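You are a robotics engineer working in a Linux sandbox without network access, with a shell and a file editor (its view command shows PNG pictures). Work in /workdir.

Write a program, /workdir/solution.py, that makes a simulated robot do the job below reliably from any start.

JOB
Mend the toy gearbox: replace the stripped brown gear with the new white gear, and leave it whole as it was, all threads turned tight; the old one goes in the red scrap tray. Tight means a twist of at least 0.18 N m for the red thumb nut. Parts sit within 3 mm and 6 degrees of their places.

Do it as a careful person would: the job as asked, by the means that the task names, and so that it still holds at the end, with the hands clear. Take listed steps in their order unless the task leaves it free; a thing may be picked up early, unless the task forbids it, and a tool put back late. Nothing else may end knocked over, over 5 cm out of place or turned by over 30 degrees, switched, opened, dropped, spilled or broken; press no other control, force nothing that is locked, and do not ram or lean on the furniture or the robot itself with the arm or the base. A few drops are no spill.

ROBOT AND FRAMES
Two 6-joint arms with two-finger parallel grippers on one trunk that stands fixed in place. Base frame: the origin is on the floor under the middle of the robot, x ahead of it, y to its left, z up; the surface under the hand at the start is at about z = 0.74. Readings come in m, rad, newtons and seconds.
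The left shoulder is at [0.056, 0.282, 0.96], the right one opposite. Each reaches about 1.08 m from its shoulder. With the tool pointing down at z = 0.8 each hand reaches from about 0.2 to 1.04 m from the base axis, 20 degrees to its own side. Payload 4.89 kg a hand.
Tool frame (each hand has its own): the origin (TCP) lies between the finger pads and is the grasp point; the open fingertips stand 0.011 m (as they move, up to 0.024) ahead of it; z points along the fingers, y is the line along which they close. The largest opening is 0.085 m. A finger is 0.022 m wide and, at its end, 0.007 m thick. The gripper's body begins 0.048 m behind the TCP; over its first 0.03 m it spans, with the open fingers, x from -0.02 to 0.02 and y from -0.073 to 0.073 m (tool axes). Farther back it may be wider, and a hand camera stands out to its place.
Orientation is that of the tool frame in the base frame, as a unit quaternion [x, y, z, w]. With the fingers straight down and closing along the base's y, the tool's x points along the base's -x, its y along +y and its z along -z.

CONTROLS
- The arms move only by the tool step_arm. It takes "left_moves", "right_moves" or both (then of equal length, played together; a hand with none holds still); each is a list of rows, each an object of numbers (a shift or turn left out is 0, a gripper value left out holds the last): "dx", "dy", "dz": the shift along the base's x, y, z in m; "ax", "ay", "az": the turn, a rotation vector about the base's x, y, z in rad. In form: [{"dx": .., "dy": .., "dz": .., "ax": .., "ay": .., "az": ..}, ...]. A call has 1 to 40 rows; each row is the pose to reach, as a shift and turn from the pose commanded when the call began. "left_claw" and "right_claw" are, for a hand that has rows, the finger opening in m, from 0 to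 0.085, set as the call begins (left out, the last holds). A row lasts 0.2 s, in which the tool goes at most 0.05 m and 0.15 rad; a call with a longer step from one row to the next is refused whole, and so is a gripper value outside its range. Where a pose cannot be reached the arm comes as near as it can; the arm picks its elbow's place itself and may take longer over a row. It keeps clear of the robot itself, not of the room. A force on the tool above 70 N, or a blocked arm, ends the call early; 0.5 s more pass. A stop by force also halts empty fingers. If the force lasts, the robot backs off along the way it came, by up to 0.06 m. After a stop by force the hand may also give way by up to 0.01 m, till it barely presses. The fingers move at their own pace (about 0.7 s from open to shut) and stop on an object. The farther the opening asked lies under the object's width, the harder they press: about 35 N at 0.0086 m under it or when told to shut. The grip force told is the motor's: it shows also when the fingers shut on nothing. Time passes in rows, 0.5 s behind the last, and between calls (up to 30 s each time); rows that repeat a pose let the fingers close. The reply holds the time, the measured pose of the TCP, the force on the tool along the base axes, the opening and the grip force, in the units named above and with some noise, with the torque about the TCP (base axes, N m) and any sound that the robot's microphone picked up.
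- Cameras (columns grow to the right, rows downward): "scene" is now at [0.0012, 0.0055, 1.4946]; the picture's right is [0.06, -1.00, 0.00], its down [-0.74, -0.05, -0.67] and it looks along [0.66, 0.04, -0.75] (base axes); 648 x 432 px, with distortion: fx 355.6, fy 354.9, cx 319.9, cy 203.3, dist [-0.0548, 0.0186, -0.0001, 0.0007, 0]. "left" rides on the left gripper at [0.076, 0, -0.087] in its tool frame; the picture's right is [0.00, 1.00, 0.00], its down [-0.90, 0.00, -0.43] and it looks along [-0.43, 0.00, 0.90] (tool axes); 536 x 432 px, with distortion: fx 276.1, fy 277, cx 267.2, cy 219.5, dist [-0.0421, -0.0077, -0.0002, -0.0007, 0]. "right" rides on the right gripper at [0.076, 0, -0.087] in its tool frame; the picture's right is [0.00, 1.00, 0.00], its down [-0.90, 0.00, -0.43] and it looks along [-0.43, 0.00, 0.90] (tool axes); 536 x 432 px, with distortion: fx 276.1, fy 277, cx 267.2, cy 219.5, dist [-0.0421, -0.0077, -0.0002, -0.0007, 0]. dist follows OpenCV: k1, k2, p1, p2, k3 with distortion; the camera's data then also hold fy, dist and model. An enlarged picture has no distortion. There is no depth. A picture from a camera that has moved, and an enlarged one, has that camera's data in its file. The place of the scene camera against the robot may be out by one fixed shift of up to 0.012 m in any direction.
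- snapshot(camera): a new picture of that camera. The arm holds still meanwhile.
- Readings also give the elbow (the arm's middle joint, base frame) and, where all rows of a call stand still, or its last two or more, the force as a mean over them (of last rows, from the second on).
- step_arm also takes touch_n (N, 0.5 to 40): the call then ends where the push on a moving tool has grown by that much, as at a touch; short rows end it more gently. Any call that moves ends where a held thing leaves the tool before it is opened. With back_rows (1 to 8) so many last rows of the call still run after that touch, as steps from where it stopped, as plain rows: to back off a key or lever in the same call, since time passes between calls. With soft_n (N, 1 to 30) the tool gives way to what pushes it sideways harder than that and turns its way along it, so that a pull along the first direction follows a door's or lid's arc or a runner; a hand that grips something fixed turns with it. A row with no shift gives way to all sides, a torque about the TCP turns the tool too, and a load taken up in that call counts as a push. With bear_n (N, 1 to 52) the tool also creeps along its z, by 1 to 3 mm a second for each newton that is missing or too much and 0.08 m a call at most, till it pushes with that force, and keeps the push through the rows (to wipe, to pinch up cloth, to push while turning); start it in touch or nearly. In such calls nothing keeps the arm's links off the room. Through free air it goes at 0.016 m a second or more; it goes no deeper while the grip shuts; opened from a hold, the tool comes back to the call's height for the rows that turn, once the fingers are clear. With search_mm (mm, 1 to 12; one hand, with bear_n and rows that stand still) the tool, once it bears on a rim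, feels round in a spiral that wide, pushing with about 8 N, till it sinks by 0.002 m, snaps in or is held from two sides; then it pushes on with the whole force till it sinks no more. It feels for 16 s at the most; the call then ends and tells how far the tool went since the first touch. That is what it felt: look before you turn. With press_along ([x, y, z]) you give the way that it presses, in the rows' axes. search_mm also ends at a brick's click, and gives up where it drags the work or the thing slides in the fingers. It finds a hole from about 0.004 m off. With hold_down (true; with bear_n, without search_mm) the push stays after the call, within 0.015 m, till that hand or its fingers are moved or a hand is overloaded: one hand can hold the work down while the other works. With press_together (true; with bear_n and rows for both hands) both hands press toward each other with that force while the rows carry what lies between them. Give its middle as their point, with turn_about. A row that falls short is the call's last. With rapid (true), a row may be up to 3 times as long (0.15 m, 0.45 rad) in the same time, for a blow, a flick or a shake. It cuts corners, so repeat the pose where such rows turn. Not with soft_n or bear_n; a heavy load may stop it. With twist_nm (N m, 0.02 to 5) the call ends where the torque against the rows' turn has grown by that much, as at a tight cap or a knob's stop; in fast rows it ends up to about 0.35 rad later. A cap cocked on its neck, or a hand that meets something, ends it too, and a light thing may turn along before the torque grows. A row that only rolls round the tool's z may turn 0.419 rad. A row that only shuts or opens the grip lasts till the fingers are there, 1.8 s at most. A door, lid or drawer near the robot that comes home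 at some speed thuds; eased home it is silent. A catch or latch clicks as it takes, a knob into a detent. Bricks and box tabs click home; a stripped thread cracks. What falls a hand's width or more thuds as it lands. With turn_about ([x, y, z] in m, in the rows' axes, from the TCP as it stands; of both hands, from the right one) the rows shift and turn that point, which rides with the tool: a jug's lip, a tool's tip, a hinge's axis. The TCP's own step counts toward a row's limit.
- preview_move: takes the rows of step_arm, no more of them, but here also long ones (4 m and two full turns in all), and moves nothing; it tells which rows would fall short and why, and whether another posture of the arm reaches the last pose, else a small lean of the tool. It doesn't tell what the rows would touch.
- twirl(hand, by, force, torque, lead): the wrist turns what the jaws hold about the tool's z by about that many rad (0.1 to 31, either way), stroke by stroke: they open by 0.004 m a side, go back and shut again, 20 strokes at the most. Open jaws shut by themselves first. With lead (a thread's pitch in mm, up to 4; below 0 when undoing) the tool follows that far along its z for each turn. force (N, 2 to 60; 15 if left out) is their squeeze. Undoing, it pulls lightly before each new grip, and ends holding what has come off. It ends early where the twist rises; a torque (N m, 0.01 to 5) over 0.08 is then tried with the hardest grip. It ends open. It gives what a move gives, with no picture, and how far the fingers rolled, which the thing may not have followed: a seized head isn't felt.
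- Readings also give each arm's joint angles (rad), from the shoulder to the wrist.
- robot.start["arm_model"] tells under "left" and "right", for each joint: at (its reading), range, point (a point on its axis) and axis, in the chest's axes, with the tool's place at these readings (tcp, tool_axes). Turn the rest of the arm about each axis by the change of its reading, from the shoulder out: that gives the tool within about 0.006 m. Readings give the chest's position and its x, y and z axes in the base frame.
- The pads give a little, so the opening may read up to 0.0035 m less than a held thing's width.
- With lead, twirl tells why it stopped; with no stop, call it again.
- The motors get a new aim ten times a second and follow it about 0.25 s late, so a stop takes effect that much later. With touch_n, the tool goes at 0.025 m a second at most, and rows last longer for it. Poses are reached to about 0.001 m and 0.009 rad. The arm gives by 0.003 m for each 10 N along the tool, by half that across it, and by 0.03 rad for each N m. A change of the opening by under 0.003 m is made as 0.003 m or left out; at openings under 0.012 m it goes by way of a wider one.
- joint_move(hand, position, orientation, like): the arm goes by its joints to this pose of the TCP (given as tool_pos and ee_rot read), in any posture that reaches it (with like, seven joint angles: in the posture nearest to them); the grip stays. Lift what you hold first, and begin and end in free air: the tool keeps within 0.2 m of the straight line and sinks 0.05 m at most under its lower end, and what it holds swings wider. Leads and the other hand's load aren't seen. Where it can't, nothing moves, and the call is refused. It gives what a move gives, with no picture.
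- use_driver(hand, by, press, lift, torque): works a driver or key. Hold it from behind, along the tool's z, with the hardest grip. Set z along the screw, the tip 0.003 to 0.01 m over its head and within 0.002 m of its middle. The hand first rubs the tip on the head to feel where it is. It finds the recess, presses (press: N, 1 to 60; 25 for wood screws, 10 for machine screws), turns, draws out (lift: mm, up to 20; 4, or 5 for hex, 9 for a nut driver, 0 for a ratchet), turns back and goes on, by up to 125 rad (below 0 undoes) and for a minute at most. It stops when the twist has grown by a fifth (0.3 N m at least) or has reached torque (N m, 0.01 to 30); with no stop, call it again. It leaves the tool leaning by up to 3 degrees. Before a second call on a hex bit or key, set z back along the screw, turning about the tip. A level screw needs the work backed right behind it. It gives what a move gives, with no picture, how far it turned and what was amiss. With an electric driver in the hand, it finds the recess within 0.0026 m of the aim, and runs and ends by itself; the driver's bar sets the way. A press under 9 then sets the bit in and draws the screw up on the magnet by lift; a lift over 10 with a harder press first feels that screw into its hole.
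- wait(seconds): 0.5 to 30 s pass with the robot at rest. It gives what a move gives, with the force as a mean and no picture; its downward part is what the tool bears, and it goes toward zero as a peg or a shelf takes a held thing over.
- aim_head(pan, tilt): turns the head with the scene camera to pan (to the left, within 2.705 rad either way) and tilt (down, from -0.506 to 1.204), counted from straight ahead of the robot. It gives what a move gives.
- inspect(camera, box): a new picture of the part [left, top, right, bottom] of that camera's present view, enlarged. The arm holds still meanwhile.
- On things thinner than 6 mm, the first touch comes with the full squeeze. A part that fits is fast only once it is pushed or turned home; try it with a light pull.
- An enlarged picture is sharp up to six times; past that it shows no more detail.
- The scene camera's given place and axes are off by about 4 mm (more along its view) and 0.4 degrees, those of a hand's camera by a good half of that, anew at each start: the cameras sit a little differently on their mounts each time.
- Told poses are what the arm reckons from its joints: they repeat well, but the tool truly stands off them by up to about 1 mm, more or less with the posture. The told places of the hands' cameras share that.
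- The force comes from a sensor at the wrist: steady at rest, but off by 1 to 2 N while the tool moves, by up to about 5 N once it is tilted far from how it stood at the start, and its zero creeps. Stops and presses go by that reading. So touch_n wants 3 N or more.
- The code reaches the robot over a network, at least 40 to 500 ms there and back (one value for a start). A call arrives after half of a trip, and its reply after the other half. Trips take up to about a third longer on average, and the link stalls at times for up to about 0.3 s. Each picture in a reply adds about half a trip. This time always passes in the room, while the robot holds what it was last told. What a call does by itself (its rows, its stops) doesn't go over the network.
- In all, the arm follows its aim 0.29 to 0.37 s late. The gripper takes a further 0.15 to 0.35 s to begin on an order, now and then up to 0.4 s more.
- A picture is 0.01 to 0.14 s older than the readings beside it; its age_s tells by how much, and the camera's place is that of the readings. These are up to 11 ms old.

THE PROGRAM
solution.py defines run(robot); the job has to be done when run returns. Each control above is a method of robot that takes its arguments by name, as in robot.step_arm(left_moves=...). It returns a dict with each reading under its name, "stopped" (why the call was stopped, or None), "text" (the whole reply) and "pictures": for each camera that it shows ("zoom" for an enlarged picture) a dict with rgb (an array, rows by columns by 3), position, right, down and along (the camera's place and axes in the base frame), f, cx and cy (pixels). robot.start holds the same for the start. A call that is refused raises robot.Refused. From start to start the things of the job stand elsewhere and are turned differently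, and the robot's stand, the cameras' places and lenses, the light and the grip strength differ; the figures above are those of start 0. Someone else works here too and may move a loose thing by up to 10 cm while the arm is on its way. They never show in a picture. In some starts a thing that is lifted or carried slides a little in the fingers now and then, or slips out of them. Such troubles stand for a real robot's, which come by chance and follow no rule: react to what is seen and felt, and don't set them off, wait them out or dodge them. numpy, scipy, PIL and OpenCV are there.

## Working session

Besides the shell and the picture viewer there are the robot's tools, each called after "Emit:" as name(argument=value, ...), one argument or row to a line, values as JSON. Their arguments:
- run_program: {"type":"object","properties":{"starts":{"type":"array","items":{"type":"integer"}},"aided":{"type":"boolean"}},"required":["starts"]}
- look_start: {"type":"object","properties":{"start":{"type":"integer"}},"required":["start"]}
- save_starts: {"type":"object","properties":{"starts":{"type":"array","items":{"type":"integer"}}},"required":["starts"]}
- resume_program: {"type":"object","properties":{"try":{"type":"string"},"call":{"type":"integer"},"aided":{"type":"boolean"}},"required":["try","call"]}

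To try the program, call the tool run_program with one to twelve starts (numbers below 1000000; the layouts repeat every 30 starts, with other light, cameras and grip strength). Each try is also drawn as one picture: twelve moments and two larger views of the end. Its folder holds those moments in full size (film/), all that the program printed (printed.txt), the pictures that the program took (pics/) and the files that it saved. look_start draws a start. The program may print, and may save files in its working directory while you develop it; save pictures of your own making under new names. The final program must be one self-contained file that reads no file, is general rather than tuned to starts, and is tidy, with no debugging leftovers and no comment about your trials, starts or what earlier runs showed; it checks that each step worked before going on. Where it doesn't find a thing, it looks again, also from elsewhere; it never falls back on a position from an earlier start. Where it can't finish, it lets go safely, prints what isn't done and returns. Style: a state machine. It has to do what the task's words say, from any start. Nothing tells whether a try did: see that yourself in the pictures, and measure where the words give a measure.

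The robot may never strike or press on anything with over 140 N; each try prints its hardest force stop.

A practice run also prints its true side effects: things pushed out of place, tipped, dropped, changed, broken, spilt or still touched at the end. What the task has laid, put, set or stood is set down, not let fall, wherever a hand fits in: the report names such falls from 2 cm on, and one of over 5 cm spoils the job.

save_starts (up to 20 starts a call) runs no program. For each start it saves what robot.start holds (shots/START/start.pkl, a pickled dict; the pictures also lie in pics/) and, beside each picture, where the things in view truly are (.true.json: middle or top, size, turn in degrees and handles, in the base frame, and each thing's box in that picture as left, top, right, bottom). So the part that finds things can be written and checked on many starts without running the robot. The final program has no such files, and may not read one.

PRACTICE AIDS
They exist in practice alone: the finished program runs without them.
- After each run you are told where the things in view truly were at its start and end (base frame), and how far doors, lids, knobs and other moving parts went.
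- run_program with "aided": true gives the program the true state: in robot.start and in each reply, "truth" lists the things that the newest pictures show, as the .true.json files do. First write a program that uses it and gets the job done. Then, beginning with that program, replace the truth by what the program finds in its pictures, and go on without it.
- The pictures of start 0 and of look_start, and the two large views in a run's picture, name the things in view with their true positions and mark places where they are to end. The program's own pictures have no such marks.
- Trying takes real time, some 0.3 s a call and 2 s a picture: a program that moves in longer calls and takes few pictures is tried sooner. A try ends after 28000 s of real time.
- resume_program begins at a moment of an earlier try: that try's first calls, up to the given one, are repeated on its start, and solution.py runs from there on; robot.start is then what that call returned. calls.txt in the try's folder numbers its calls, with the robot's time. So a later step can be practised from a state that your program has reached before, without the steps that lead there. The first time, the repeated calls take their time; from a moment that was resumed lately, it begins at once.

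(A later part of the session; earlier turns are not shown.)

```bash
        along = self.pixels(points + 0.1 * MM * tangents) - pixels
        return pixels, 1j * along / (np.abs(along) + 1e-12)

    def match(self, shape, pose):
        pixels, normals = self.trace(shape, pose)
        agreement = (sample(self.edges, pixels[None])[0] * normals.conj() ** 2).real
        return np.average(np.clip(agreement, -1, 1) * self.shows(pixels), weights=shape[:, 5])


def scan(view, shape, pose, span, step, yaws=(0.0,)):
    """How well a shape matches when slid by up to `span` in its own plane: a map for each yaw."""
    size = int(np.hypot(shape[:, 0], shape[:, 1]).max() / step) + 2
    cells = int(span / step)
    maps = np.zeros((len(yaws), 2 * cells + 1, 2 * cells + 1))
    for z in np.unique(shape[:, 2]):
        rows = shape[shape[:, 2] == z]
        image, covered = view.plan(pose * Pose(z * UP), cells + size, step)
        field = edge_field(image) * covered
        field /= np.maximum(1, np.abs(field))
        for k, spin in enumerate(np.exp(1j * np.array(yaws))):
            where = np.round(size * (1 + 1j) - spin * (rows[:, 0] + 1j * rows[:, 1]) / step)
            tangents = spin * (rows[:, 3] + 1j * rows[:, 4])
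            stencil = np.zeros((2 * size + 1, 2 * size + 1), np.complex64)
            np.add.at(stencil, (np.int32(where.imag), np.int32(where.real)), -rows[:, 5] * tangents.conj() ** 2)
            maps[k] += fftconvolve(field, stencil, 'valid').real
    return maps / shape[:, 5].sum()


def peaks(maps, pose, step, count=1, yaws=(0.0,)):
    """The best places in such maps, as (value, pose)."""
    best, middle, found = maps.max(0), maps.shape[1] // 2, []
    for _ in range(count):
        row, column = np.unravel_index(best.argmax(), best.shape)
        shift = np.array([column - middle, row - middle, 0]) * step
        found.append((best[row, column], pose * level(shift, yaws[maps[:, row, column].argmax()])))
        cv2.circle(best, (int(column), int(row)), int(0.03 / step), -1, -1)
    return found


def fit(views, shape, guess, spread, window=0.6 * MM):
    """Draws a shape onto the nearest edges; `spread` tells how far its six freedoms may give."""
    rows = shape[shape[:, 6] > 0]
    weights = 60 * rows[:, 5] / rows[:, 5].sum()
    steps = np.linspace(-2.5, 2.5, 21)
    stiffness = (np.array(spread) + 1e-7) ** -2
    change = np.zeros(6)

    def posed(c):
        return guess.nudged(c[:3], c[3:])

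    for width in np.geomspace(window, 0.15 * MM, 10):
        matrix, vector = np.diag(stiffness), -change * stiffness
        for view in views:
            pixels, normals = view.trace(rows, posed(change))
            reach = max(width / view.pixel_size(guess.at), 1.2)
            field = sample(view.edges, pixels[:, None] + normals[:, None] * steps * reach)
            pull = np.maximum((field * normals.conj()[:, None] ** 2).real, 0) ** 3 * np.exp(-steps ** 2 / 2)
            total = pull.sum(1) + 1e-9
            trust = view.shows(pixels) * weights * total / (total + 1) / (0.3 * reach) ** 2
            moved = np.array([view.pixels(posed(change + d).apply(rows[:, :3])) for d in 1e-5 * np.eye(6)])
            slopes = ((moved - pixels) * normals.conj()).real / 1e-5
            matrix += slopes * trust @ slopes.T
            vector += slopes * trust @ (pull @ steps / total * reach)
        change += np.linalg.solve(matrix, vector)
    return np.mean([view.match(shape, posed(change)) for view in views]), posed(change)


def best_of(matches):
    return max(matches, key=lambda match: match[0])


def pin_down(view, shape, guesses, span, spread, yaws=(0.0,)):
    """The best match of a shape near any of the guesses, as (match, pose)."""
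    step = max(1.5 * view.pixel_size(guesses[0].at), 0.2 * MM)
    _, pose = best_of([peaks(scan(view, shape, guess, span, step, yaws), guess, step, 1, yaws)[0]
                       for guess in guesses])
    return fit([view], shape, pose, spread, window=1.5 * step)


E
cat > src/c_arm.py <<'E'
# ---------------------------------------------------------------------------------- the arm

FINGER = 0.0238      # from the tool's origin to the tips of nearly shut fingers
WIDE_OPEN = 0.085
SWING = 0.14         # the most that a row turns


def hand_at(at, yaw=0.0):
    """The tool pointing down; with yaw 0 its camera is on the robot's side."""
    return level(at, yaw) * Pose((0, 0, 0), DOWN)


def lean_and_yaw(tool):
    lean = shortest_turn(-UP, tool.axis)
    return lean, (Rot.from_rotvec(-lean) * tool.turn * DOWN.inv()).as_rotvec()[2]


class Arm:
    def __init__(self, robot, side):
        self.robot, self.side, self.reading = robot, side, robot.start
        self.sign = 1 if side == 'left' else -1
        self.lens = robot.start['pictures'][side]
        self.mount = self.pose.inverse() * camera_pose(self.lens)
        self.base = np.array([0.06, 0.42 * self.sign, 0.96])

    def read(self, name):
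        return self.reading[f'{self.side}_{name}']

    @property
    def pose(self):
        return Pose(self.read('tool_pos'), Rot.from_quat(self.read('ee_rot')))

    @property
    def opening(self):
        return self.read('grip_width')

    def outward(self, point):
        way = (point - self.base) * [1, 1, 0]
        return way / np.linalg.norm(way)

    def bearing(self, point):
        way = self.outward(point)
        return np.arctan2(way[1], way[0])

    def slack(self, tool):
        """How much farther the arm could stretch at this pose."""
        wrist = tool.at - 0.242 * tool.axis - self.base
        heading = np.arctan2(wrist[1], wrist[0]) + self.sign * np.arcsin(min(1, 0.134 / np.hypot(*wrist[:2])))
        ahead = np.array([np.cos(heading), np.sin(heading), 0])
        link = np.cross(tool.axis, np.cross(UP, ahead))
        wrist = wrist - 0.1 * link / np.linalg.norm(link)
        return 0.8173 - np.hypot(wrist @ ahead, wrist[2])

    def within_reach(self, tool):
        while self.slack(tool) < 2 * MM:
            tool = tool.nudged(-2 * MM * self.outward(tool.at))
        return tool

    def leaned_to_reach(self, tool, pivot):
        """The pose, leaned outward about a point as far as is needed to reach it from above."""
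        hinge = np.cross(self.outward(pivot), UP)
        for angle in np.arange(0, 0.62, 0.02):
            leaned = tool.swung(pivot, angle * hinge)
            if self.slack(leaned.nudged(0.04 * UP)) > 3 * MM:
                return leaned
        raise Setback('it is out of reach')

    def play(self, poses, claw=None, **options):
        """Takes the tool through poses, a row each; tells why it stopped, if it did."""
        start = self.pose
        for first in range(0, len(poses), 40):
            rows = [dict(zip(('dx', 'dy', 'dz', 'ax', 'ay', 'az'),
                             map(float, np.r_[pose.at - start.at, (pose.turn * start.turn.inv()).as_rotvec()])))
                    for pose in poses[first:first + 40]]
            if claw is not None:
                options[f'{self.side}_claw'] = float(claw)
            self.reading = self.robot.step_arm(**{f'{self.side}_moves': rows}, **options)
            if self.reading['stopped']:
                return self.reading['stopped']
            start = poses[first + len(rows) - 1]
        return None

    def coordinates(self, tool):
        """Place, lean and yaw; the yaw counts from the middle of the wrist's range."""
        lean, yaw = lean_and_yaw(tool)
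        return np.r_[tool.at, lean[:2], nearest(yaw, self.bearing(tool.at) - 0.16 * self.sign)]

    def move(self, *waypoints, claw=None, pace=0.04):
        """Eases from pose to pose. No last step is so short that the arm would leave it out."""
        poses, here = [], self.coordinates(self.pose)
        for waypoint in waypoints:
            way = self.coordinates(waypoint) - here
            length, angle = np.linalg.norm(way[:3]), np.linalg.norm(way[3:5]) + abs(way[5])
            least = 1 / max(length / (2 * MM), angle / 0.015, 1e-9)
            if least > 1:
                continue
            count = int(np.ceil(PI / 2 * max(length / pace, angle / SWING)))
            shares = (1 - np.cos(PI * np.arange(1, count) / count)) / 2
            for q in here + np.outer(np.r_[shares[shares < 1 - least], 1], way):
                poses.append(hand_at(q[:3], q[5]).nudged(0, np.r_[q[3:5], 0]))
            here = here + way
        if poses or claw is not None:
            stop = self.play(poses or [self.pose], claw)
            if stop or np.linalg.norm(self.pose.at - waypoints[-1].at) > 5 * MM:
                raise Setback(stop or 'the hand did not get there')

    def sink(self, tool, force):
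        """Goes straight down to a pose; tells whether a touch ended that."""
        drop = self.pose.at[2] - tool.at[2]
        heights = np.linspace(drop, 0, max(int(drop / (2.6 * MM)), 1) + 1)[1:]
        return bool(self.play([tool.nudged(h * UP) for h in heights], touch_n=force))

    def grip(self, opening):
        self.play([self.pose], opening)

    def twirl(self, **options):
        self.reading = self.robot.twirl(hand=self.side, **options)
        return self.reading['stopped'] or ''

    def snapshot(self):
        return View(self.robot.snapshot(camera=self.side)['pictures'][self.side], self.pose * self.mount)

    def zoom(self, points, margin):
        """An enlarged picture that shows the points and all within `margin` of them."""
        wide = View(self.lens, self.pose * self.mount)
        around = np.vstack([np.eye(3)[:2], -np.eye(3)[:2]]) * margin
        pixels = wide.pixels(np.reshape(points, (-1, 1, 3)) + around)
        low = np.array([pixels.real.min(), pixels.imag.min()])
        high = np.array([pixels.real.max(), pixels.imag.max()])
        frame = np.array(wide.rgb.shape[1::-1])
        size = frame * np.clip(((high - low) / frame).max(), 1 / 6, 1)
        corner = np.clip((low + high - size) / 2, 0, frame - size)
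        box = [int(edge) for edge in np.r_[corner, corner + size]]
        return View(self.robot.inspect(camera=self.side, box=box)['pictures']['zoom'], wide.camera)


E
cat > src/d_job.py <<'E'
# ---------------------------------------------------------------------------------- the job

TABLE_GUESS = 0.74
TRAVEL = 0.122       # heights of the tool over the table: clear of the gearbox with a part in hand,
OVERVIEW = 0.26      # and for a wide view
ELBOW_ROOM = 0.016   # how much wider than a part the fingers open
TIGHT = 0.26         # N m, with a margin over the 0.18 that counts as tight
ROUNDS = 8           # tries for each step
MAP_CELLS, MAP_STEP = 160, 2 * MM
LYING = (2 * MM, 2 * MM, 1.5 * MM, 0.02, 0.02, 0.02)

# Where the camera looks at the nut from to find its own place on the hand: yaw, x, y, height.
MOUNT_VIEWS = [(0, -0.02, 0, 0.12), (0, 0, 0, 0.025), (PI / 2, 0, 0, 0.025), (PI / 2, -0.03, 0.05, 0.05),
               (PI / 2, 0, 0, 0.09), (-PI / 2, 0, 0, 0.09), (-PI / 2, -0.03, -0.05, 0.05), (-PI / 2, 0, 0, 0.025)]
# Where it looks over the table from, counted from the gearbox.
VANTAGES = [(-0.08, 0), (0, 0.1), (0, -0.12), (-0.14, 0.16), (-0.14, -0.18), (-0.2, 0)]


class Mender:
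    """The state machine: each state is a method that returns the next one."""

    def __init__(self, robot):
        self.robot = robot
        self.arm = None
        self.table = TABLE_GUESS
        self.grey = None       # the table's colour to the hand camera
        self.bare = None       # a map of how far the bare table reaches round each place
        self.places = {}       # where each thing was last seen or left
        self.held = None       # the pose of the part in hand, in the tool's frame
        self.steps = list(STEPS)
        self.rounds = 0
        self.trouble = ''

    def run(self):
        state = self.locate
        while state:
            try:
                state = state()
            except (Setback, self.robot.Refused) as trouble:
                self.trouble = str(trouble)
                self.rounds += 1
                state = self.recover if self.rounds < ROUNDS else self.give_up
            except GiveUp as trouble:
                self.trouble = str(trouble)
                state = self.give_up

    @property
    def part(self):
        return self.steps[0][0]

    @property
    def goal(self):
        return self.steps[0][1]

    @property
    def gearbox(self):
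        return self.places[GEARBOX]

    @property
    def work_yaw(self):
        """The hand's yaw with which the fingers close across the gearbox."""
        return nearest(self.gearbox.yaw, 0.5 * self.arm.sign, PI)

    def seat(self, part):
        return level(self.gearbox.apply(part.seat), self.work_yaw)

    # ------------------------------------------------------------------ getting one's bearings

    def locate(self):
        """Finds the gearbox with the head camera, picks an arm and takes the other out of the way."""
        picture = self.robot.start['pictures']['scene']
        for pan in (None, 0.0, 0.5, -0.5):
            if pan is not None:
                for side in ('left', 'right'):
                    self.park(Arm(self.robot, side))
                self.robot.aim_head(pan=pan, tilt=0.8)
                picture = self.robot.snapshot(camera='scene')['pictures']['scene']
            clue, place = self.spot_gearbox(View(picture, camera_pose(picture)), level([0.7, 0, self.table]), 0.6)
            if clue > 0.05:
                break
        else:
            raise GiveUp('the gearbox is not to be seen')
        arms = [Arm(self.robot, 'right'), Arm(self.robot, 'left')]
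        spare = [arm.slack(hand_at(place.at + TRAVEL * UP)) for arm in arms]
        self.arm, idle = arms if min(spare[1], 0.03) <= spare[0] else arms[::-1]
        self.park(idle)
        self.places[GEARBOX] = place
        return self.survey

    @staticmethod
    def park(arm):
        arm.move(arm.pose, claw=WIDE_OPEN)
        arm.move(hand_at([0.35, 0.62 * arm.sign, 1.08]))

    @staticmethod
    def spot_gearbox(view, middle, span):
        """Where a red nut stands over a blue gear over a yellow plate."""
        step, grey, clues = 4 * MM, grey_of(view.rgb), 1.0
        for colour, z, blur in ((YELLOW, 0.006, 0.04), (BLUE, 0.033, 0.015), (RED, 0.065, 0.008)):
            clues = clues * view.share(middle.nudged(z * UP), int(span / step), step, grey, colour, blur)
        return peaks(clues[None], middle, step)[0]

    def survey(self):
        """Finds the gearbox's place and heading with the hand camera, and maps the bare table."""
        for vantage in VANTAGES:
            view = self.overlook(vantage)
            _, place = self.spot_gearbox(view, level(self.gearbox.at), 0.15)
            match, plate = pin_down(view, PLATE, [place], 0.015, (5 * MM, 5 * MM, 0, 0, 0, 0.05),
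                                    np.arange(0, PI, 0.02))
            if match > GEARBOX.sure:
                break
        else:
            raise GiveUp('the gearbox is not to be seen from near by')
        self.grey = grey_of(view.rgb)
        green = view.share(plate.nudged(0.02 * UP), 45, MAP_STEP, self.grey, GREEN, MAP_STEP)[33:58]
        self.places[GEARBOX] = plate * level((0, 0, 0), 0 if green[:, 45:].sum() > green[:, :45].sum() else PI)
        self.map_table(view)
        return self.calibrate

    def map_table(self, view):
        self.map_middle = self.gearbox.at
        image, covered = view.plan(level(self.map_middle), MAP_CELLS, MAP_STEP)
        slope = ndimage.gaussian_gradient_magnitude(np.log(image.mean(2) + 12), 1.0)
        plain = covered & painted(image, self.grey, GREY) & (slope < 0.035)
        patches, _ = ndimage.label(ndimage.binary_erosion(plain, iterations=2))
        close = gap(GEARBOX, self.gearbox, self.map_points()) < 0.05
        table = patches == np.bincount(patches[close & (patches > 0)], minlength=2).argmax()
        self.bare = (ndimage.distance_transform_edt(table) + 2) * MAP_STEP

    def map_points(self):
        line = np.arange(-MAP_CELLS, MAP_CELLS + 1) * MAP_STEP
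        return self.map_middle + np.dstack(np.broadcast_arrays(line[None], line[:, None], 0.0))

    def calibrate(self):
        """Finds the camera's true place on the hand from views of the nut, and feels the nut's height."""
        arm, top, sightings = self.arm, self.seat(NUT).apply(NUT.height * UP), []
        for yaw, *offset in MOUNT_VIEWS:
            arm.move(arm.within_reach(hand_at(top + offset, yaw)))
            view = arm.zoom(top, 0.026)
            match, nut = pin_down(view, NUT.shape, [level(top - (NUT.height + z) * UP) for z in (-0.005, 0, 0.005)],
                                  0.016, (3 * MM, 3 * MM, 5 * MM, 0, 0, 0))
            if match > NUT.sure:
                sightings.append((view, arm.pose, view.pixels(nut.apply(NUT.height * UP))))
        if len(sightings) < len(MOUNT_VIEWS) - 2:
            raise Setback('the nut is not to be seen well')
        _, top = self.solve_mount(sightings, top)
        arm.move(hand_at(top + (FINGER + 0.014) * UP, self.work_yaw), claw=0.0)
        if not arm.sink(hand_at(top + (FINGER - 0.012) * UP, self.work_yaw), 4):
            raise Setback('the nut is not to be felt')
        arm.move(arm.pose.nudged(0.004 * UP))
        arm.sink(arm.pose.nudged(-0.008 * UP), 3)
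        arm.mount, top = self.solve_mount(sightings, np.r_[top[:2], arm.pose.at[2] - FINGER])
        arm.move(arm.pose.nudged(0.012 * UP))
        self.table = top[2] - NUT.seat[2] - NUT.height
        self.places[GEARBOX] = level([top[0], top[1], self.table], self.gearbox.yaw)
        for part in (NUT, BRIDGE, BLUE_GEAR, OLD_GEAR):
            self.places[part] = self.seat(part)
        self.rounds = 0
        return self.prepare

    def solve_mount(self, sightings, top):
        """The mount with which all views agree on a point at the given height, and that point."""
        def unpack(x):
            return self.arm.mount.nudged(x[:3], x[3:6]), top + np.r_[x[6:], 0]

        def misses(x):
            mount, point = unpack(x)
            errors = []
            for view, tool, pixel in sightings:
                view.camera = tool * mount
                errors.append((view.pixels(point) - pixel) * view.pixel_size(point) / (0.12 * MM))
            return np.r_[np.real(errors), np.imag(errors), x[:3] / (6 * MM), x[3:6] / 0.005]

        solution = least_squares(misses, np.zeros(8), x_scale=MM, loss='soft_l1', f_scale=2)
        if np.median(np.abs(solution.fun)) > 4:
            raise Setback('the views of the nut do not agree')
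        return unpack(solution.x)

    # ------------------------------------------------------------------ going about and looking

    def travel(self, tool, claw=None):
        """Goes up, across above everything on the table, and down to a pose or as near as it can."""
        def raised(pose):
            return self.arm.within_reach(pose.nudged(max(self.table + TRAVEL - pose.at[2], 0) * UP))

        here = self.arm.pose
        if np.linalg.norm((here.at - tool.at)[:2]) > 6 * MM or (here.turn * tool.turn.inv()).magnitude() > 0.1:
            self.arm.move(raised(here), raised(tool), self.arm.within_reach(tool), claw=claw)
        else:
            self.arm.move(self.arm.within_reach(tool), claw=claw)

    def overlook(self, vantage):
        self.travel(hand_at([*(self.gearbox.at[:2] + vantage), self.table + OVERVIEW]), claw=WIDE_OPEN)
        return self.arm.snapshot()

    def yaw_for(self, thing, pose):
        """A yaw that leaves room for the fingers at a thing, and keeps the hand slim behind the gearbox."""
        if thing is not TRAY and thing.stretch:
            return nearest(pose.yaw, self.work_yaw / 2, PI)
        if gap(GEARBOX, self.gearbox, pose.at) < -0.03:
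            return self.work_yaw
        if self.arm.slack(hand_at(pose.at + 0.09 * UP)) < 0.005:
            return self.arm.bearing(pose.at)
        liked = 0.0 if pose.at[0] > self.gearbox.at[0] + 0.04 else self.work_yaw

        def cost(yaw):
            reach = thing.width / 2 + np.array([0.012, 0.03])
            fingers = level(pose.at, yaw).apply(np.outer(np.r_[reach, -reach], [0, 1, 0]))
            return abs(yaw - liked) + 200 * np.maximum(0.012 - self.room(fingers, thing), 0).sum()

        return liked if thing is TRAY else min(np.r_[liked, np.linspace(-PI / 2, PI / 2, 13)], key=cost)

    def room(self, points, but):
        """How far points lie from all known things but one."""
        return np.min([gap(thing, pose, points) for thing, pose in self.places.items() if thing is not but], axis=0)

    def supports(self, thing, place):
        """The ways in which a thing near a place could stand upright."""
        poses = [level([place.at[0], place.at[1], self.table], place.yaw)]
        if thing is not TRAY:
            if TRAY in self.places and gap(TRAY, self.places[TRAY], place.at) < 0.01:
                poses.append(poses[0].nudged(TRAY_FLOOR * UP))
            if np.linalg.norm((place.at - self.seat(thing).at)[:2]) < 0.03:
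                poses.append(self.seat(thing))
        return poses

    def recognise(self, thing, place, span):
        """A thing's pose from an enlarged picture, if it stands upright within `span` of a place."""
        poses = self.supports(thing, place)
        points = np.vstack([spine(thing, pose.nudged(thing.height / 2 * UP)) for pose in poses])
        view = self.arm.zoom(points, thing.radius + span)
        yaws = np.arange(-0.2, 0.21, 0.02) if thing.stretch else (0.0,)
        match, pose = pin_down(view, thing.shape, poses, span, LYING[:5] + (LYING[5] * bool(thing.stretch),), yaws)
        support = min(poses, key=lambda p: abs(p.at[2] - pose.at[2]))
        if match < thing.sure or pose.tilt > 0.07 or abs(pose.at[2] - support.at[2]) > 3 * MM:
            return None
        if self.tinted(view, thing, pose) < 0.3:
            return None
        return fit([view], thing.shape, level(pose.at + (view.camera.at - pose.at) * (support.at[2] - pose.at[2])
                                              / (view.camera.at[2] - pose.at[2]), pose.yaw),
                   (MM, MM, 0, 0, 0, 0.01 * bool(thing.stretch)))[1]

    def tinted(self, view, thing, pose):
        """How much of a thing's face shows its colour."""
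        if thing is BRIDGE and gap(GEARBOX, self.gearbox, pose.at) < 0:
            return 1.0
        inside = view.pixels(pose.apply(thing.shape[:, :3] * [0.75, 0.75, 1]))
        return sample(np.float32(painted(view.rgb, self.grey, thing.colour)), inside[None]).mean()

    def examine(self, thing):
        """Looks down on the place where a thing should be, and notes it if it is there."""
        place = self.places[thing]
        claw = None if self.held else WIDE_OPEN if thing is TRAY else thing.width + ELBOW_ROOM
        self.travel(hand_at([place.at[0], place.at[1], self.table + TRAVEL], self.yaw_for(thing, place)), claw)
        pose = self.recognise(thing, place, 0.015)
        if pose:
            self.places[thing] = pose
        return pose

    def clues(self, view, thing):
        """The likeliest places of a thing in a wide picture."""
        step, span, middle = (2 if thing.stretch else 1.2) * MM, 0.36, level(self.gearbox.at)
        yaws = np.arange(0, PI, 0.05) if thing.stretch else (0.0,)
        edges = scan(view, thing.shape[thing.shape[:, 6] > 0], middle, span, step, yaws)
        colour = view.share(middle.nudged(0.6 * thing.height * UP), int(span / step), step,
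                            self.grey, thing.colour, thing.radius / 2)
        return [pose for _, pose in peaks((np.maximum(edges, 0) + 0.15) * (colour + 0.2), middle, step, 3, yaws)]

    def find(self, thing):
        """Looks for a thing where it should be, and then all over the table."""
        if thing in self.places and self.examine(thing):
            return self.places[thing]
        for vantage in VANTAGES:
            for clue in self.clues(self.overlook(vantage), thing):
                pose = self.recognise(thing, clue, 0.012)
                if pose:
                    self.places[thing] = pose
                    if self.examine(thing):
                        return self.places[thing]
                    raise Setback(f'the {thing.name} is no longer where it was')
        raise GiveUp(f'the {thing.name} is not to be found')

    def sight_posts(self):
        """Notes where the stud and the pin stand now: the case has some play on its plate."""
        self.travel(hand_at(self.seat(self.part).at * [1, 1, 0] + (self.table + 0.105) * UP, self.work_yaw), 0.06)
        view = self.arm.zoom(self.gearbox.apply([[0, 0, STUD_TOP], [PIN_X, 0, PIN_TOP]]), 0.008)
        match, pose = pin_down(view, POSTS, [self.gearbox], 2.5 * MM, (MM, MM, 0, 0, 0, 0.004))
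        if match > 0.3:
            self.places[GEARBOX] = pose

    def look_in_hand(self):
        """Notes how the part sits in the fingers."""
        part, guess = self.part, self.arm.pose * self.held
        if self.arm.opening < 0.004:
            raise Setback(f'the {part.name} slipped out of the fingers')
        view = self.arm.zoom(spine(part, guess.nudged(part.height / 2 * guess.axis)), part.radius + 0.008)
        guesses = [guess * Pose(z * MM * UP) for z in (0, 1.5, 3, -1.5, -3, -4.5, -6)]
        turn = 0.02 * bool(part.stretch)
        match, pose = pin_down(view, part.shape, guesses, 0.008, (2 * MM, 2 * MM, 2 * MM, 0.03, 0.03, turn))
        if np.linalg.norm(shortest_turn(guess.axis, pose.axis)) < 0.03:
            straight = pose.swung(pose.apply(part.height * UP), shortest_turn(pose.axis, guess.axis))
            match, pose = fit([view], part.shape, straight, (MM, MM, MM, 0, 0, turn), 0.3 * MM)
        if match < 0.6 * part.sure:
            raise Setback(f'the {part.name} sits badly in the fingers')
        self.held = self.arm.pose.inverse() * pose

    # ------------------------------------------------------------------ one step of the job

    def prepare(self):
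        """Makes sure of the place where the part is to go."""
        if self.goal == SCRAP:
            self.find(TRAY)
        elif self.goal == MOUNT:
            self.sight_posts()
        return self.seek

    def seek(self):
        pose = self.find(self.part)
        if self.arrived(pose):
            return self.tighten if self.steps[0] == (NUT, MOUNT) else self.next_step
        return self.unscrew if self.part is NUT and self.seated(NUT, pose) else self.pick_up

    def seated(self, part, pose):
        seat = self.seat(part)
        askew = abs(nearest(pose.yaw, seat.yaw, PI) - seat.yaw) if part.stretch else 0.0
        return np.linalg.norm(pose.at - seat.at) < 3 * MM and max(pose.tilt, askew) < 0.06

    def arrived(self, pose):
        part = self.part
        if self.goal == MOUNT:
            return self.seated(part, pose)
        if self.goal == SCRAP:
            middle = self.places[TRAY].inverse().apply(pose.apply(part.height / 2 * UP))
            return bool(np.all(np.abs(middle) < [0.036, 0.03, 0.026]))
        return min(gap(thing, self.places[thing], spine(part, pose)).min()
                   for thing in (GEARBOX, TRAY) if thing in self.places) > part.radius

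    def at_nut(self):
        """The pose from which the fingers reach the nut all along its thread."""
        return hand_at(self.seat(NUT).at + (0.005 + FINGER) * UP, lean_and_yaw(self.arm.pose)[1])

    def unscrew(self):
        arm = self.arm
        self.places[GEARBOX] = level([*self.places[NUT].at[:2], self.table], self.gearbox.yaw)
        for _ in range(12):
            arm.move(self.at_nut(), claw=NUT.width + 0.013)
            if 'come off' in arm.twirl(by=-2 * PI, force=15, lead=-1.0):
                break
        else:
            raise Setback('the nut does not come off')
        arm.grip(0.0)
        self.held = Pose((0, 0, FINGER), DOWN)
        arm.move(arm.pose.nudged(0.012 * UP), pace=0.004)
        self.look_in_hand()
        return self.put_aside

    def pick_up(self):
        arm, part, pose = self.arm, self.part, self.places[self.part]
        yaw = self.yaw_for(part, pose)
        pose = level(pose.at, yaw)
        tool = hand_at(pose.at + (part.tips + FINGER) * UP, yaw)
        in_gearbox = self.seated(part, pose)
        if not in_gearbox:
            tool = arm.leaned_to_reach(tool, pose.at + part.tips * UP)
            tool = tool.nudged(0.011 * np.sin(PI - tool.tilt) * UP)
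        self.travel(tool.nudged((part.height - part.tips + 0.012) * UP), claw=part.width + ELBOW_ROOM)
        if arm.sink(tool, 5) and arm.pose.at[2] > tool.at[2] + 2 * MM:
            raise Setback(f'the fingers met something at the {part.name}')
        arm.grip(0.0)
        if abs(arm.opening - part.width) > 0.004:
            raise Setback(f'the fingers missed the {part.name}')
        self.held = arm.pose.inverse() * pose
        rise = part.post - part.seat[2] + 0.004 if in_gearbox else 0.012
        arm.move(arm.pose.nudged(rise * UP), pace=0.005)
        self.look_in_hand()
        if self.goal == ASIDE or not self.held_straight():
            return self.put_aside
        return self.scrap if self.goal == SCRAP else self.mount

    def held_straight(self):
        return self.held.tilt > PI - 0.08

    def carrying(self, target):
        """The tool's pose that holds the part at a target."""
        return target * self.held.inverse()

    def free_spot(self):
        """The handiest place with bare table all round the part and the hand."""
        part, points = self.part, self.map_points()
        room = np.minimum(self.bare, self.room(points, part))
        heading = np.array([np.sin(self.work_yaw), np.cos(self.work_yaw)])
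        least = np.min([ndimage.shift(room, s * heading / MAP_STEP, order=0)
                        for s in np.linspace(-part.stretch, part.stretch, 13 if part.stretch else 1)], axis=0)
        offset = (points - self.gearbox.at)[..., :2]
        cost = (np.linalg.norm(offset + [0.05, 0], axis=-1) + 10 * np.maximum(part.radius + 0.028 - least, 0)
                + 3 * np.maximum(offset[..., 0], 0)
                + 3 * np.maximum(np.linalg.norm((points - self.arm.base)[..., :2], axis=-1) - 0.86, 0))
        best = np.unravel_index(cost.argmin(), cost.shape)
        if least[best] < part.radius + 0.01:
            raise GiveUp(f'there is no room for the {part.name}')
        return level([points[best][0], points[best][1], self.table], self.work_yaw)

    def set_down(self, target):
        """Lowers the part till it stands, lets go and rises."""
        arm, part = self.arm, self.part
        tool = arm.leaned_to_reach(self.carrying(target), target.at)
        lying = tool * self.held
        tool = tool.nudged(part.radius * np.sin(lying.tilt) * UP)
        self.travel(tool.nudged(0.035 * UP))
        touched = arm.sink(tool.nudged(-0.01 * UP), 3.5)
        if arm.opening < 0.004:
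            raise Setback(f'the {part.name} slipped out of the fingers')
        if not touched or arm.pose.at[2] > tool.at[2] + 0.012:
            self.bare[np.linalg.norm((self.map_points() - target.at)[..., :2], axis=-1) < 0.03] = 0
            raise Setback(f'the {part.name} found no footing')
        self.let_go()

    def let_go(self):
        self.places[self.part] = self.arm.pose * self.held
        self.held = None
        self.arm.grip(min(self.arm.opening + ELBOW_ROOM, WIDE_OPEN))
        self.arm.move(self.arm.within_reach(self.arm.pose.nudged(0.025 * UP)), pace=0.01)

    def put_aside(self):
        self.set_down(self.free_spot())
        return self.check

    def scrap(self):
        tray = self.examine(TRAY)
        if not tray:
            raise Setback('the scrap tray is no longer where it was')
        self.set_down(level(tray.at + TRAY_FLOOR * UP, self.yaw_for(TRAY, tray)))
        return self.check

    def mount(self):
        """Threads the part onto its post and takes it down to its seat."""
        arm, part, seat = self.arm, self.part, self.seat(self.part)
        top = self.table + part.post
        home = self.table + THREAD_START if part is NUT else seat.at[2]

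        def holding_at(z):
            return self.carrying(level([seat.at[0], seat.at[1], z], seat.yaw))

        def foot():
            return (arm.pose * self.held).at[2]

        for _ in range(3):
            self.travel(holding_at(top + 0.011))
            self.look_in_hand()
            arm.move(holding_at(top + 0.004), pace=0.005)
            arm.sink(holding_at(home - 0.004), 5)
            for force in (6, 7, 8, 10):
                if foot() > home + 1.2 * MM and arm.opening > 0.004:
                    arm.sink(arm.pose.nudged((home - 0.004 - foot()) * UP), force)
            if foot() < home + 1.5 * MM:
                break
            arm.move(arm.pose.nudged((top + 0.005 - foot()) * UP), pace=0.005)
        else:
            raise Setback(f'the {part.name} does not go onto its post')
        if arm.opening < 0.004:
            raise Setback(f'the {part.name} slipped out of the fingers')
        if part is NUT:
            arm.sink(arm.pose.nudged(-0.006 * UP), 8)
            self.held = None
            return self.tighten
        self.let_go()
        return self.check

    def tighten(self):
        arm = self.arm
        self.places[NUT] = self.seat(NUT)
        if arm.opening > NUT.width + 0.004:
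            arm.move(self.at_nut())
        for _ in range(10):
            stop = arm.twirl(by=2 * PI, force=15, lead=1.0, torque=TIGHT)
            arm.move(self.at_nut(), claw=NUT.width + 0.013)
            if stop:
                break
        if 'torque asked' not in stop:
            raise Setback('the nut does not get tight')
        return self.check

    def check(self):
        pose = self.examine(self.part)
        if not (pose and self.arrived(pose)):
            raise Setback(f'the {self.part.name} is not {self.goal}')
        return self.next_step

    def next_step(self):
        print(f'The {self.part.name} is {self.goal}.')
        self.steps.pop(0)
        self.rounds = 0
        return self.prepare if self.steps else self.finish

    def recover(self):
        """Empties the hand and lifts it clear; the step then begins anew."""
        print(f'Trying again: {self.trouble}.')
        if NUT not in self.places:
            return self.calibrate if self.bare is not None else self.survey if self.arm else self.locate
        if self.held and self.arm.opening > 0.004:
            self.set_down(self.free_spot())
        else:
            if self.held:
                self.places[self.part] = level((self.arm.pose * self.held).at, (self.arm.pose * self.held).yaw)
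            self.held = None
            if self.arm.opening > 0.004:
                self.arm.grip(min(self.arm.opening + 0.008, WIDE_OPEN))
            self.arm.move(self.arm.within_reach(self.arm.pose.nudged(0.02 * UP)), pace=0.01)
        return self.prepare

    def finish(self):
        self.overlook(VANTAGES[0])
        print('The gearbox is mended.')

    def give_up(self):
        print(f'Stopping: {self.trouble}.')
        print('Not done: ' + '; '.join(f'{part.name} {goal}' for part, goal in self.steps) + '.')


def run(robot):
    Mender(robot).run()
E
cat > src/z_debug.py <<'E'


# ======== debug harness
import pickle, time, traceback
np.set_printoptions(precision=2, suppress=True, linewidth=200)
_LOG=open('log.txt','w'); _T={}; _VIEWS=[]; _M=[None]; _NOW=[0]
def log(*a): print('%6.1f'%_NOW[0],*a,file=_LOG,flush=True)
def _learn(r):
    for t in r.get('truth') or []: _T[t['name']]=t
    if 'time' in r: _NOW[0]=r['time']
class _Robot:
    def __init__(s,r): s.r=r;s.start=r.start;s.Refused=r.Refused;_learn(r.start)
    def __getattr__(s,k):
        f=getattr(s.r,k)
        def g(**kw):
            r=f(**kw);_learn(r);m=_M[0];side=m.arm.side if m.arm else 'right'
            if k in('step_arm','twirl'):
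                o={a:b for a,b in kw.items() if not a.endswith('_moves')};n=len(kw.get(side+'_moves',[]))
                log('     ',k,n,o,np.array(r[side+'_tool_pos'])*1e3,'F',r[side+'_contact_force'],'w %.1f'%(r[side+'_grip_width']*1e3),(r['stopped'] or '')[:60],r.get('fingers rolled',''),*[l for l in r['text'].split('\n') if 'sound' in l or 'reach' in l])
            return r
        return g
def _truth(name):
    t=_T.get(name if name!='gearbox' else 'gearbox case')
    return t
def _err(thing,pose):
    t=_truth(thing.name)
    if pose is None or t is None: return 'truth %s'%(t and (t['centre'],t['tilt'],t['yaw']),)
    c=pose.apply(UP*(thing.height/2 if thing is not GEARBOX else .036))
    return 'err %s tilt %.1f/%s yaw %.1f/%s at %s'%((c-t['centre'])*1e3,np.degrees(pose.tilt),t['tilt'],np.degrees(pose.yaw),t['yaw'],t['centre'])
def _wrap(cls,name,after):
    f=getattr(cls,name)
    def g(*a,**k):
        r=f(*a,**k);after(r,*a);return r
    g.__name__=name;setattr(cls,name,g)
def _keep(v,arm,*a):
    _VIEWS.append(dict(pic=v.picture,cam=(v.camera.at,v.camera.turn.as_quat()),tool=(arm.pose.at,arm.pose.turn.as_quat()),truth=dict(_T),t=_NOW[0],by=[f.name for f in traceback.extract_stack()[-7:-2] if f.name!='g'],part=_M[0].part.name if _M[0].steps else None))
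_wrap(Arm,'zoom',_keep);_wrap(Arm,'snapshot',_keep)
_pd=pin_down
def pin_down(*a,**k):
    r=_pd(*a,**k);log('   pin_down v%d match %.2f'%(len(_VIEWS)-1,r[0]),r[1].at*1e3,'tilt %.1f'%np.degrees(r[1].tilt));return r
_wrap(Mender,'recognise',lambda r,m,th,*a:log('  RECOG' if r else '  NORECOG',th.name,_err(th,r)))
_wrap(Mender,'tinted',lambda r,m,*a:log('   tint %.2f'%r))
_wrap(Mender,'look_in_hand',lambda r,m:log('  HAND',m.part.name,m.held.at*1e3,_err(m.part,m.arm.pose*m.held)))
_wrap(Mender,'sight_posts',lambda r,m:log('  POSTS',_err(GEARBOX,m.gearbox)))
_wrap(Mender,'survey',lambda r,m:log('  SURVEY',_err(GEARBOX,m.gearbox)))
_wrap(Mender,'calibrate',lambda r,m:log('  CAL table %.2f'%(m.table*1e3),m.arm.mount.at*1e3,_err(GEARBOX,m.gearbox)))
_wrap(Mender,'free_spot',lambda r,m:log('  SPOT',m.part.name,(r.at-m.gearbox.at)*1e3))
def _trace(name):
    f=getattr(Mender,name)
    def g(m):
        log('STATE',name,m.steps[0][0].name if m.steps else '',m.trouble if name in('recover','give_up') else '');return f(m)
    setattr(Mender,name,g)
for _n in 'locate survey calibrate prepare seek unscrew pick_up put_aside scrap mount tighten check recover finish give_up review'.split():
    if hasattr(Mender,_n): _trace(_n)
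def run(robot):
    global print
    import builtins
    def print(*a,**k):
        if k.get('file'): builtins.print(*a,**k)
        else:
            builtins.print('PRINT',*a,file=_LOG,flush=True)
            if not str(a[0]).startswith('The ') or 'mended' in a[0]: builtins.print(*a)
    m=_M[0]=Mender(_Robot(robot))
    try:
        _script(m) if '_script' in globals() else m.run()
    except Exception:
        print(traceback.format_exc())
    log('END',*['%s %s t%s y%s|'%(n,_T[n]['centre'],_T[n]['tilt'],_T[n]['yaw']) for n in ['gearbox case']+[t.name for t in (NUT,BRIDGE,BLUE_GEAR,NEW_GEAR,OLD_GEAR,TRAY)] if n in _T],'cpu %.0f'%time.process_time())
    pickle.dump(dict(views=_VIEWS,grey=m.grey,bare=m.bare,table=m.table),open('views.pkl','wb'))
E
cat > mk.sh <<'E'
#!/bin/bash
# mk.sh [debug [script]]
cd /workdir; cat src/a_head.py src/b_vision.py src/c_arm.py src/d_job.py > sol.py
if [ -n "$1" ]; then cat sol.py src/z_debug.py $2 > solution.py; else cp sol.py solution.py; fi
python3 -m py_compile solution.py && wc -l sol.py
E
chmod +x mk.sh; ./mk.sh debug
```

```text
1015 sol.py
```

Emit:
run_program(
  starts=[3],
  aided=true,
)

```text
start 3: the program ran to its end; ended at 726 s after 183 calls; force stops 0; side effects: none; picture: runs/017_start3/film.png
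truly, at the start (base frame, m): gearbox case middle [0.722, -0.13, 0.776], turned -90.0 degrees; new white gear middle [0.642, -0.178, 0.751], turned 13.0 degrees; orange gear middle [0.722, -0.158, 0.759], turned -90.0 degrees; green gear middle [0.722, -0.191, 0.762], turned -90.0 degrees; blue gear middle [0.722, -0.13, 0.768], turned -90.0 degrees; clear bridge middle [0.722, -0.13, 0.791], turned -90.0 degrees; red thumb nut middle [0.722, -0.13, 0.803], turned -90.0 degrees; stripped brown gear middle [0.722, -0.096, 0.763], turned -90.0 degrees; scrap tray top [0.604, 0.02, 0.744], turned -87.0 degrees; red scrap tray middle [0.604, 0.02, 0.752], turned -87.0 degrees; red lamp lens middle [0.587, -0.505, 0.747], turned -90.0 degrees; green power button middle [0.587, -0.56, 0.752], turned -90.0 degrees; circuit board middle [0.702, -0.495, 0.748], turned 0.0 degrees; handset case middle [0.597, -0.68, 0.748], turned -90.0 degrees
truly, at the end (base frame, m): gearbox case middle [0.722, -0.13, 0.776], turned -90.0 degrees; new white gear middle [0.722, -0.096, 0.763], turned -45.0 degrees; orange gear middle [0.722, -0.159, 0.759], turned -89.0 degrees; green gear middle [0.723, -0.192, 0.762], turned -90.0 degrees; blue gear middle [0.722, -0.13, 0.768], turned -90.0 degrees; clear bridge middle [0.722, -0.13, 0.791], turned -90.0 degrees; red thumb nut middle [0.722, -0.13, 0.803], turned -151.0 degrees; stripped brown gear middle [0.604, 0.021, 0.755], turned -90.0 degrees; scrap tray top [0.604, 0.02, 0.744], turned -87.0 degrees; red scrap tray middle [0.604, 0.02, 0.752], turned -87.0 degrees; gearbox leaflet middle [0.973, -0.136, 0.873], turned -103.0 degrees; circuit board middle [0.702, -0.495, 0.748], turned 0.0 degrees
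Trying again: the red thumb nut slipped out of the fingers.
The gearbox is mended.
```

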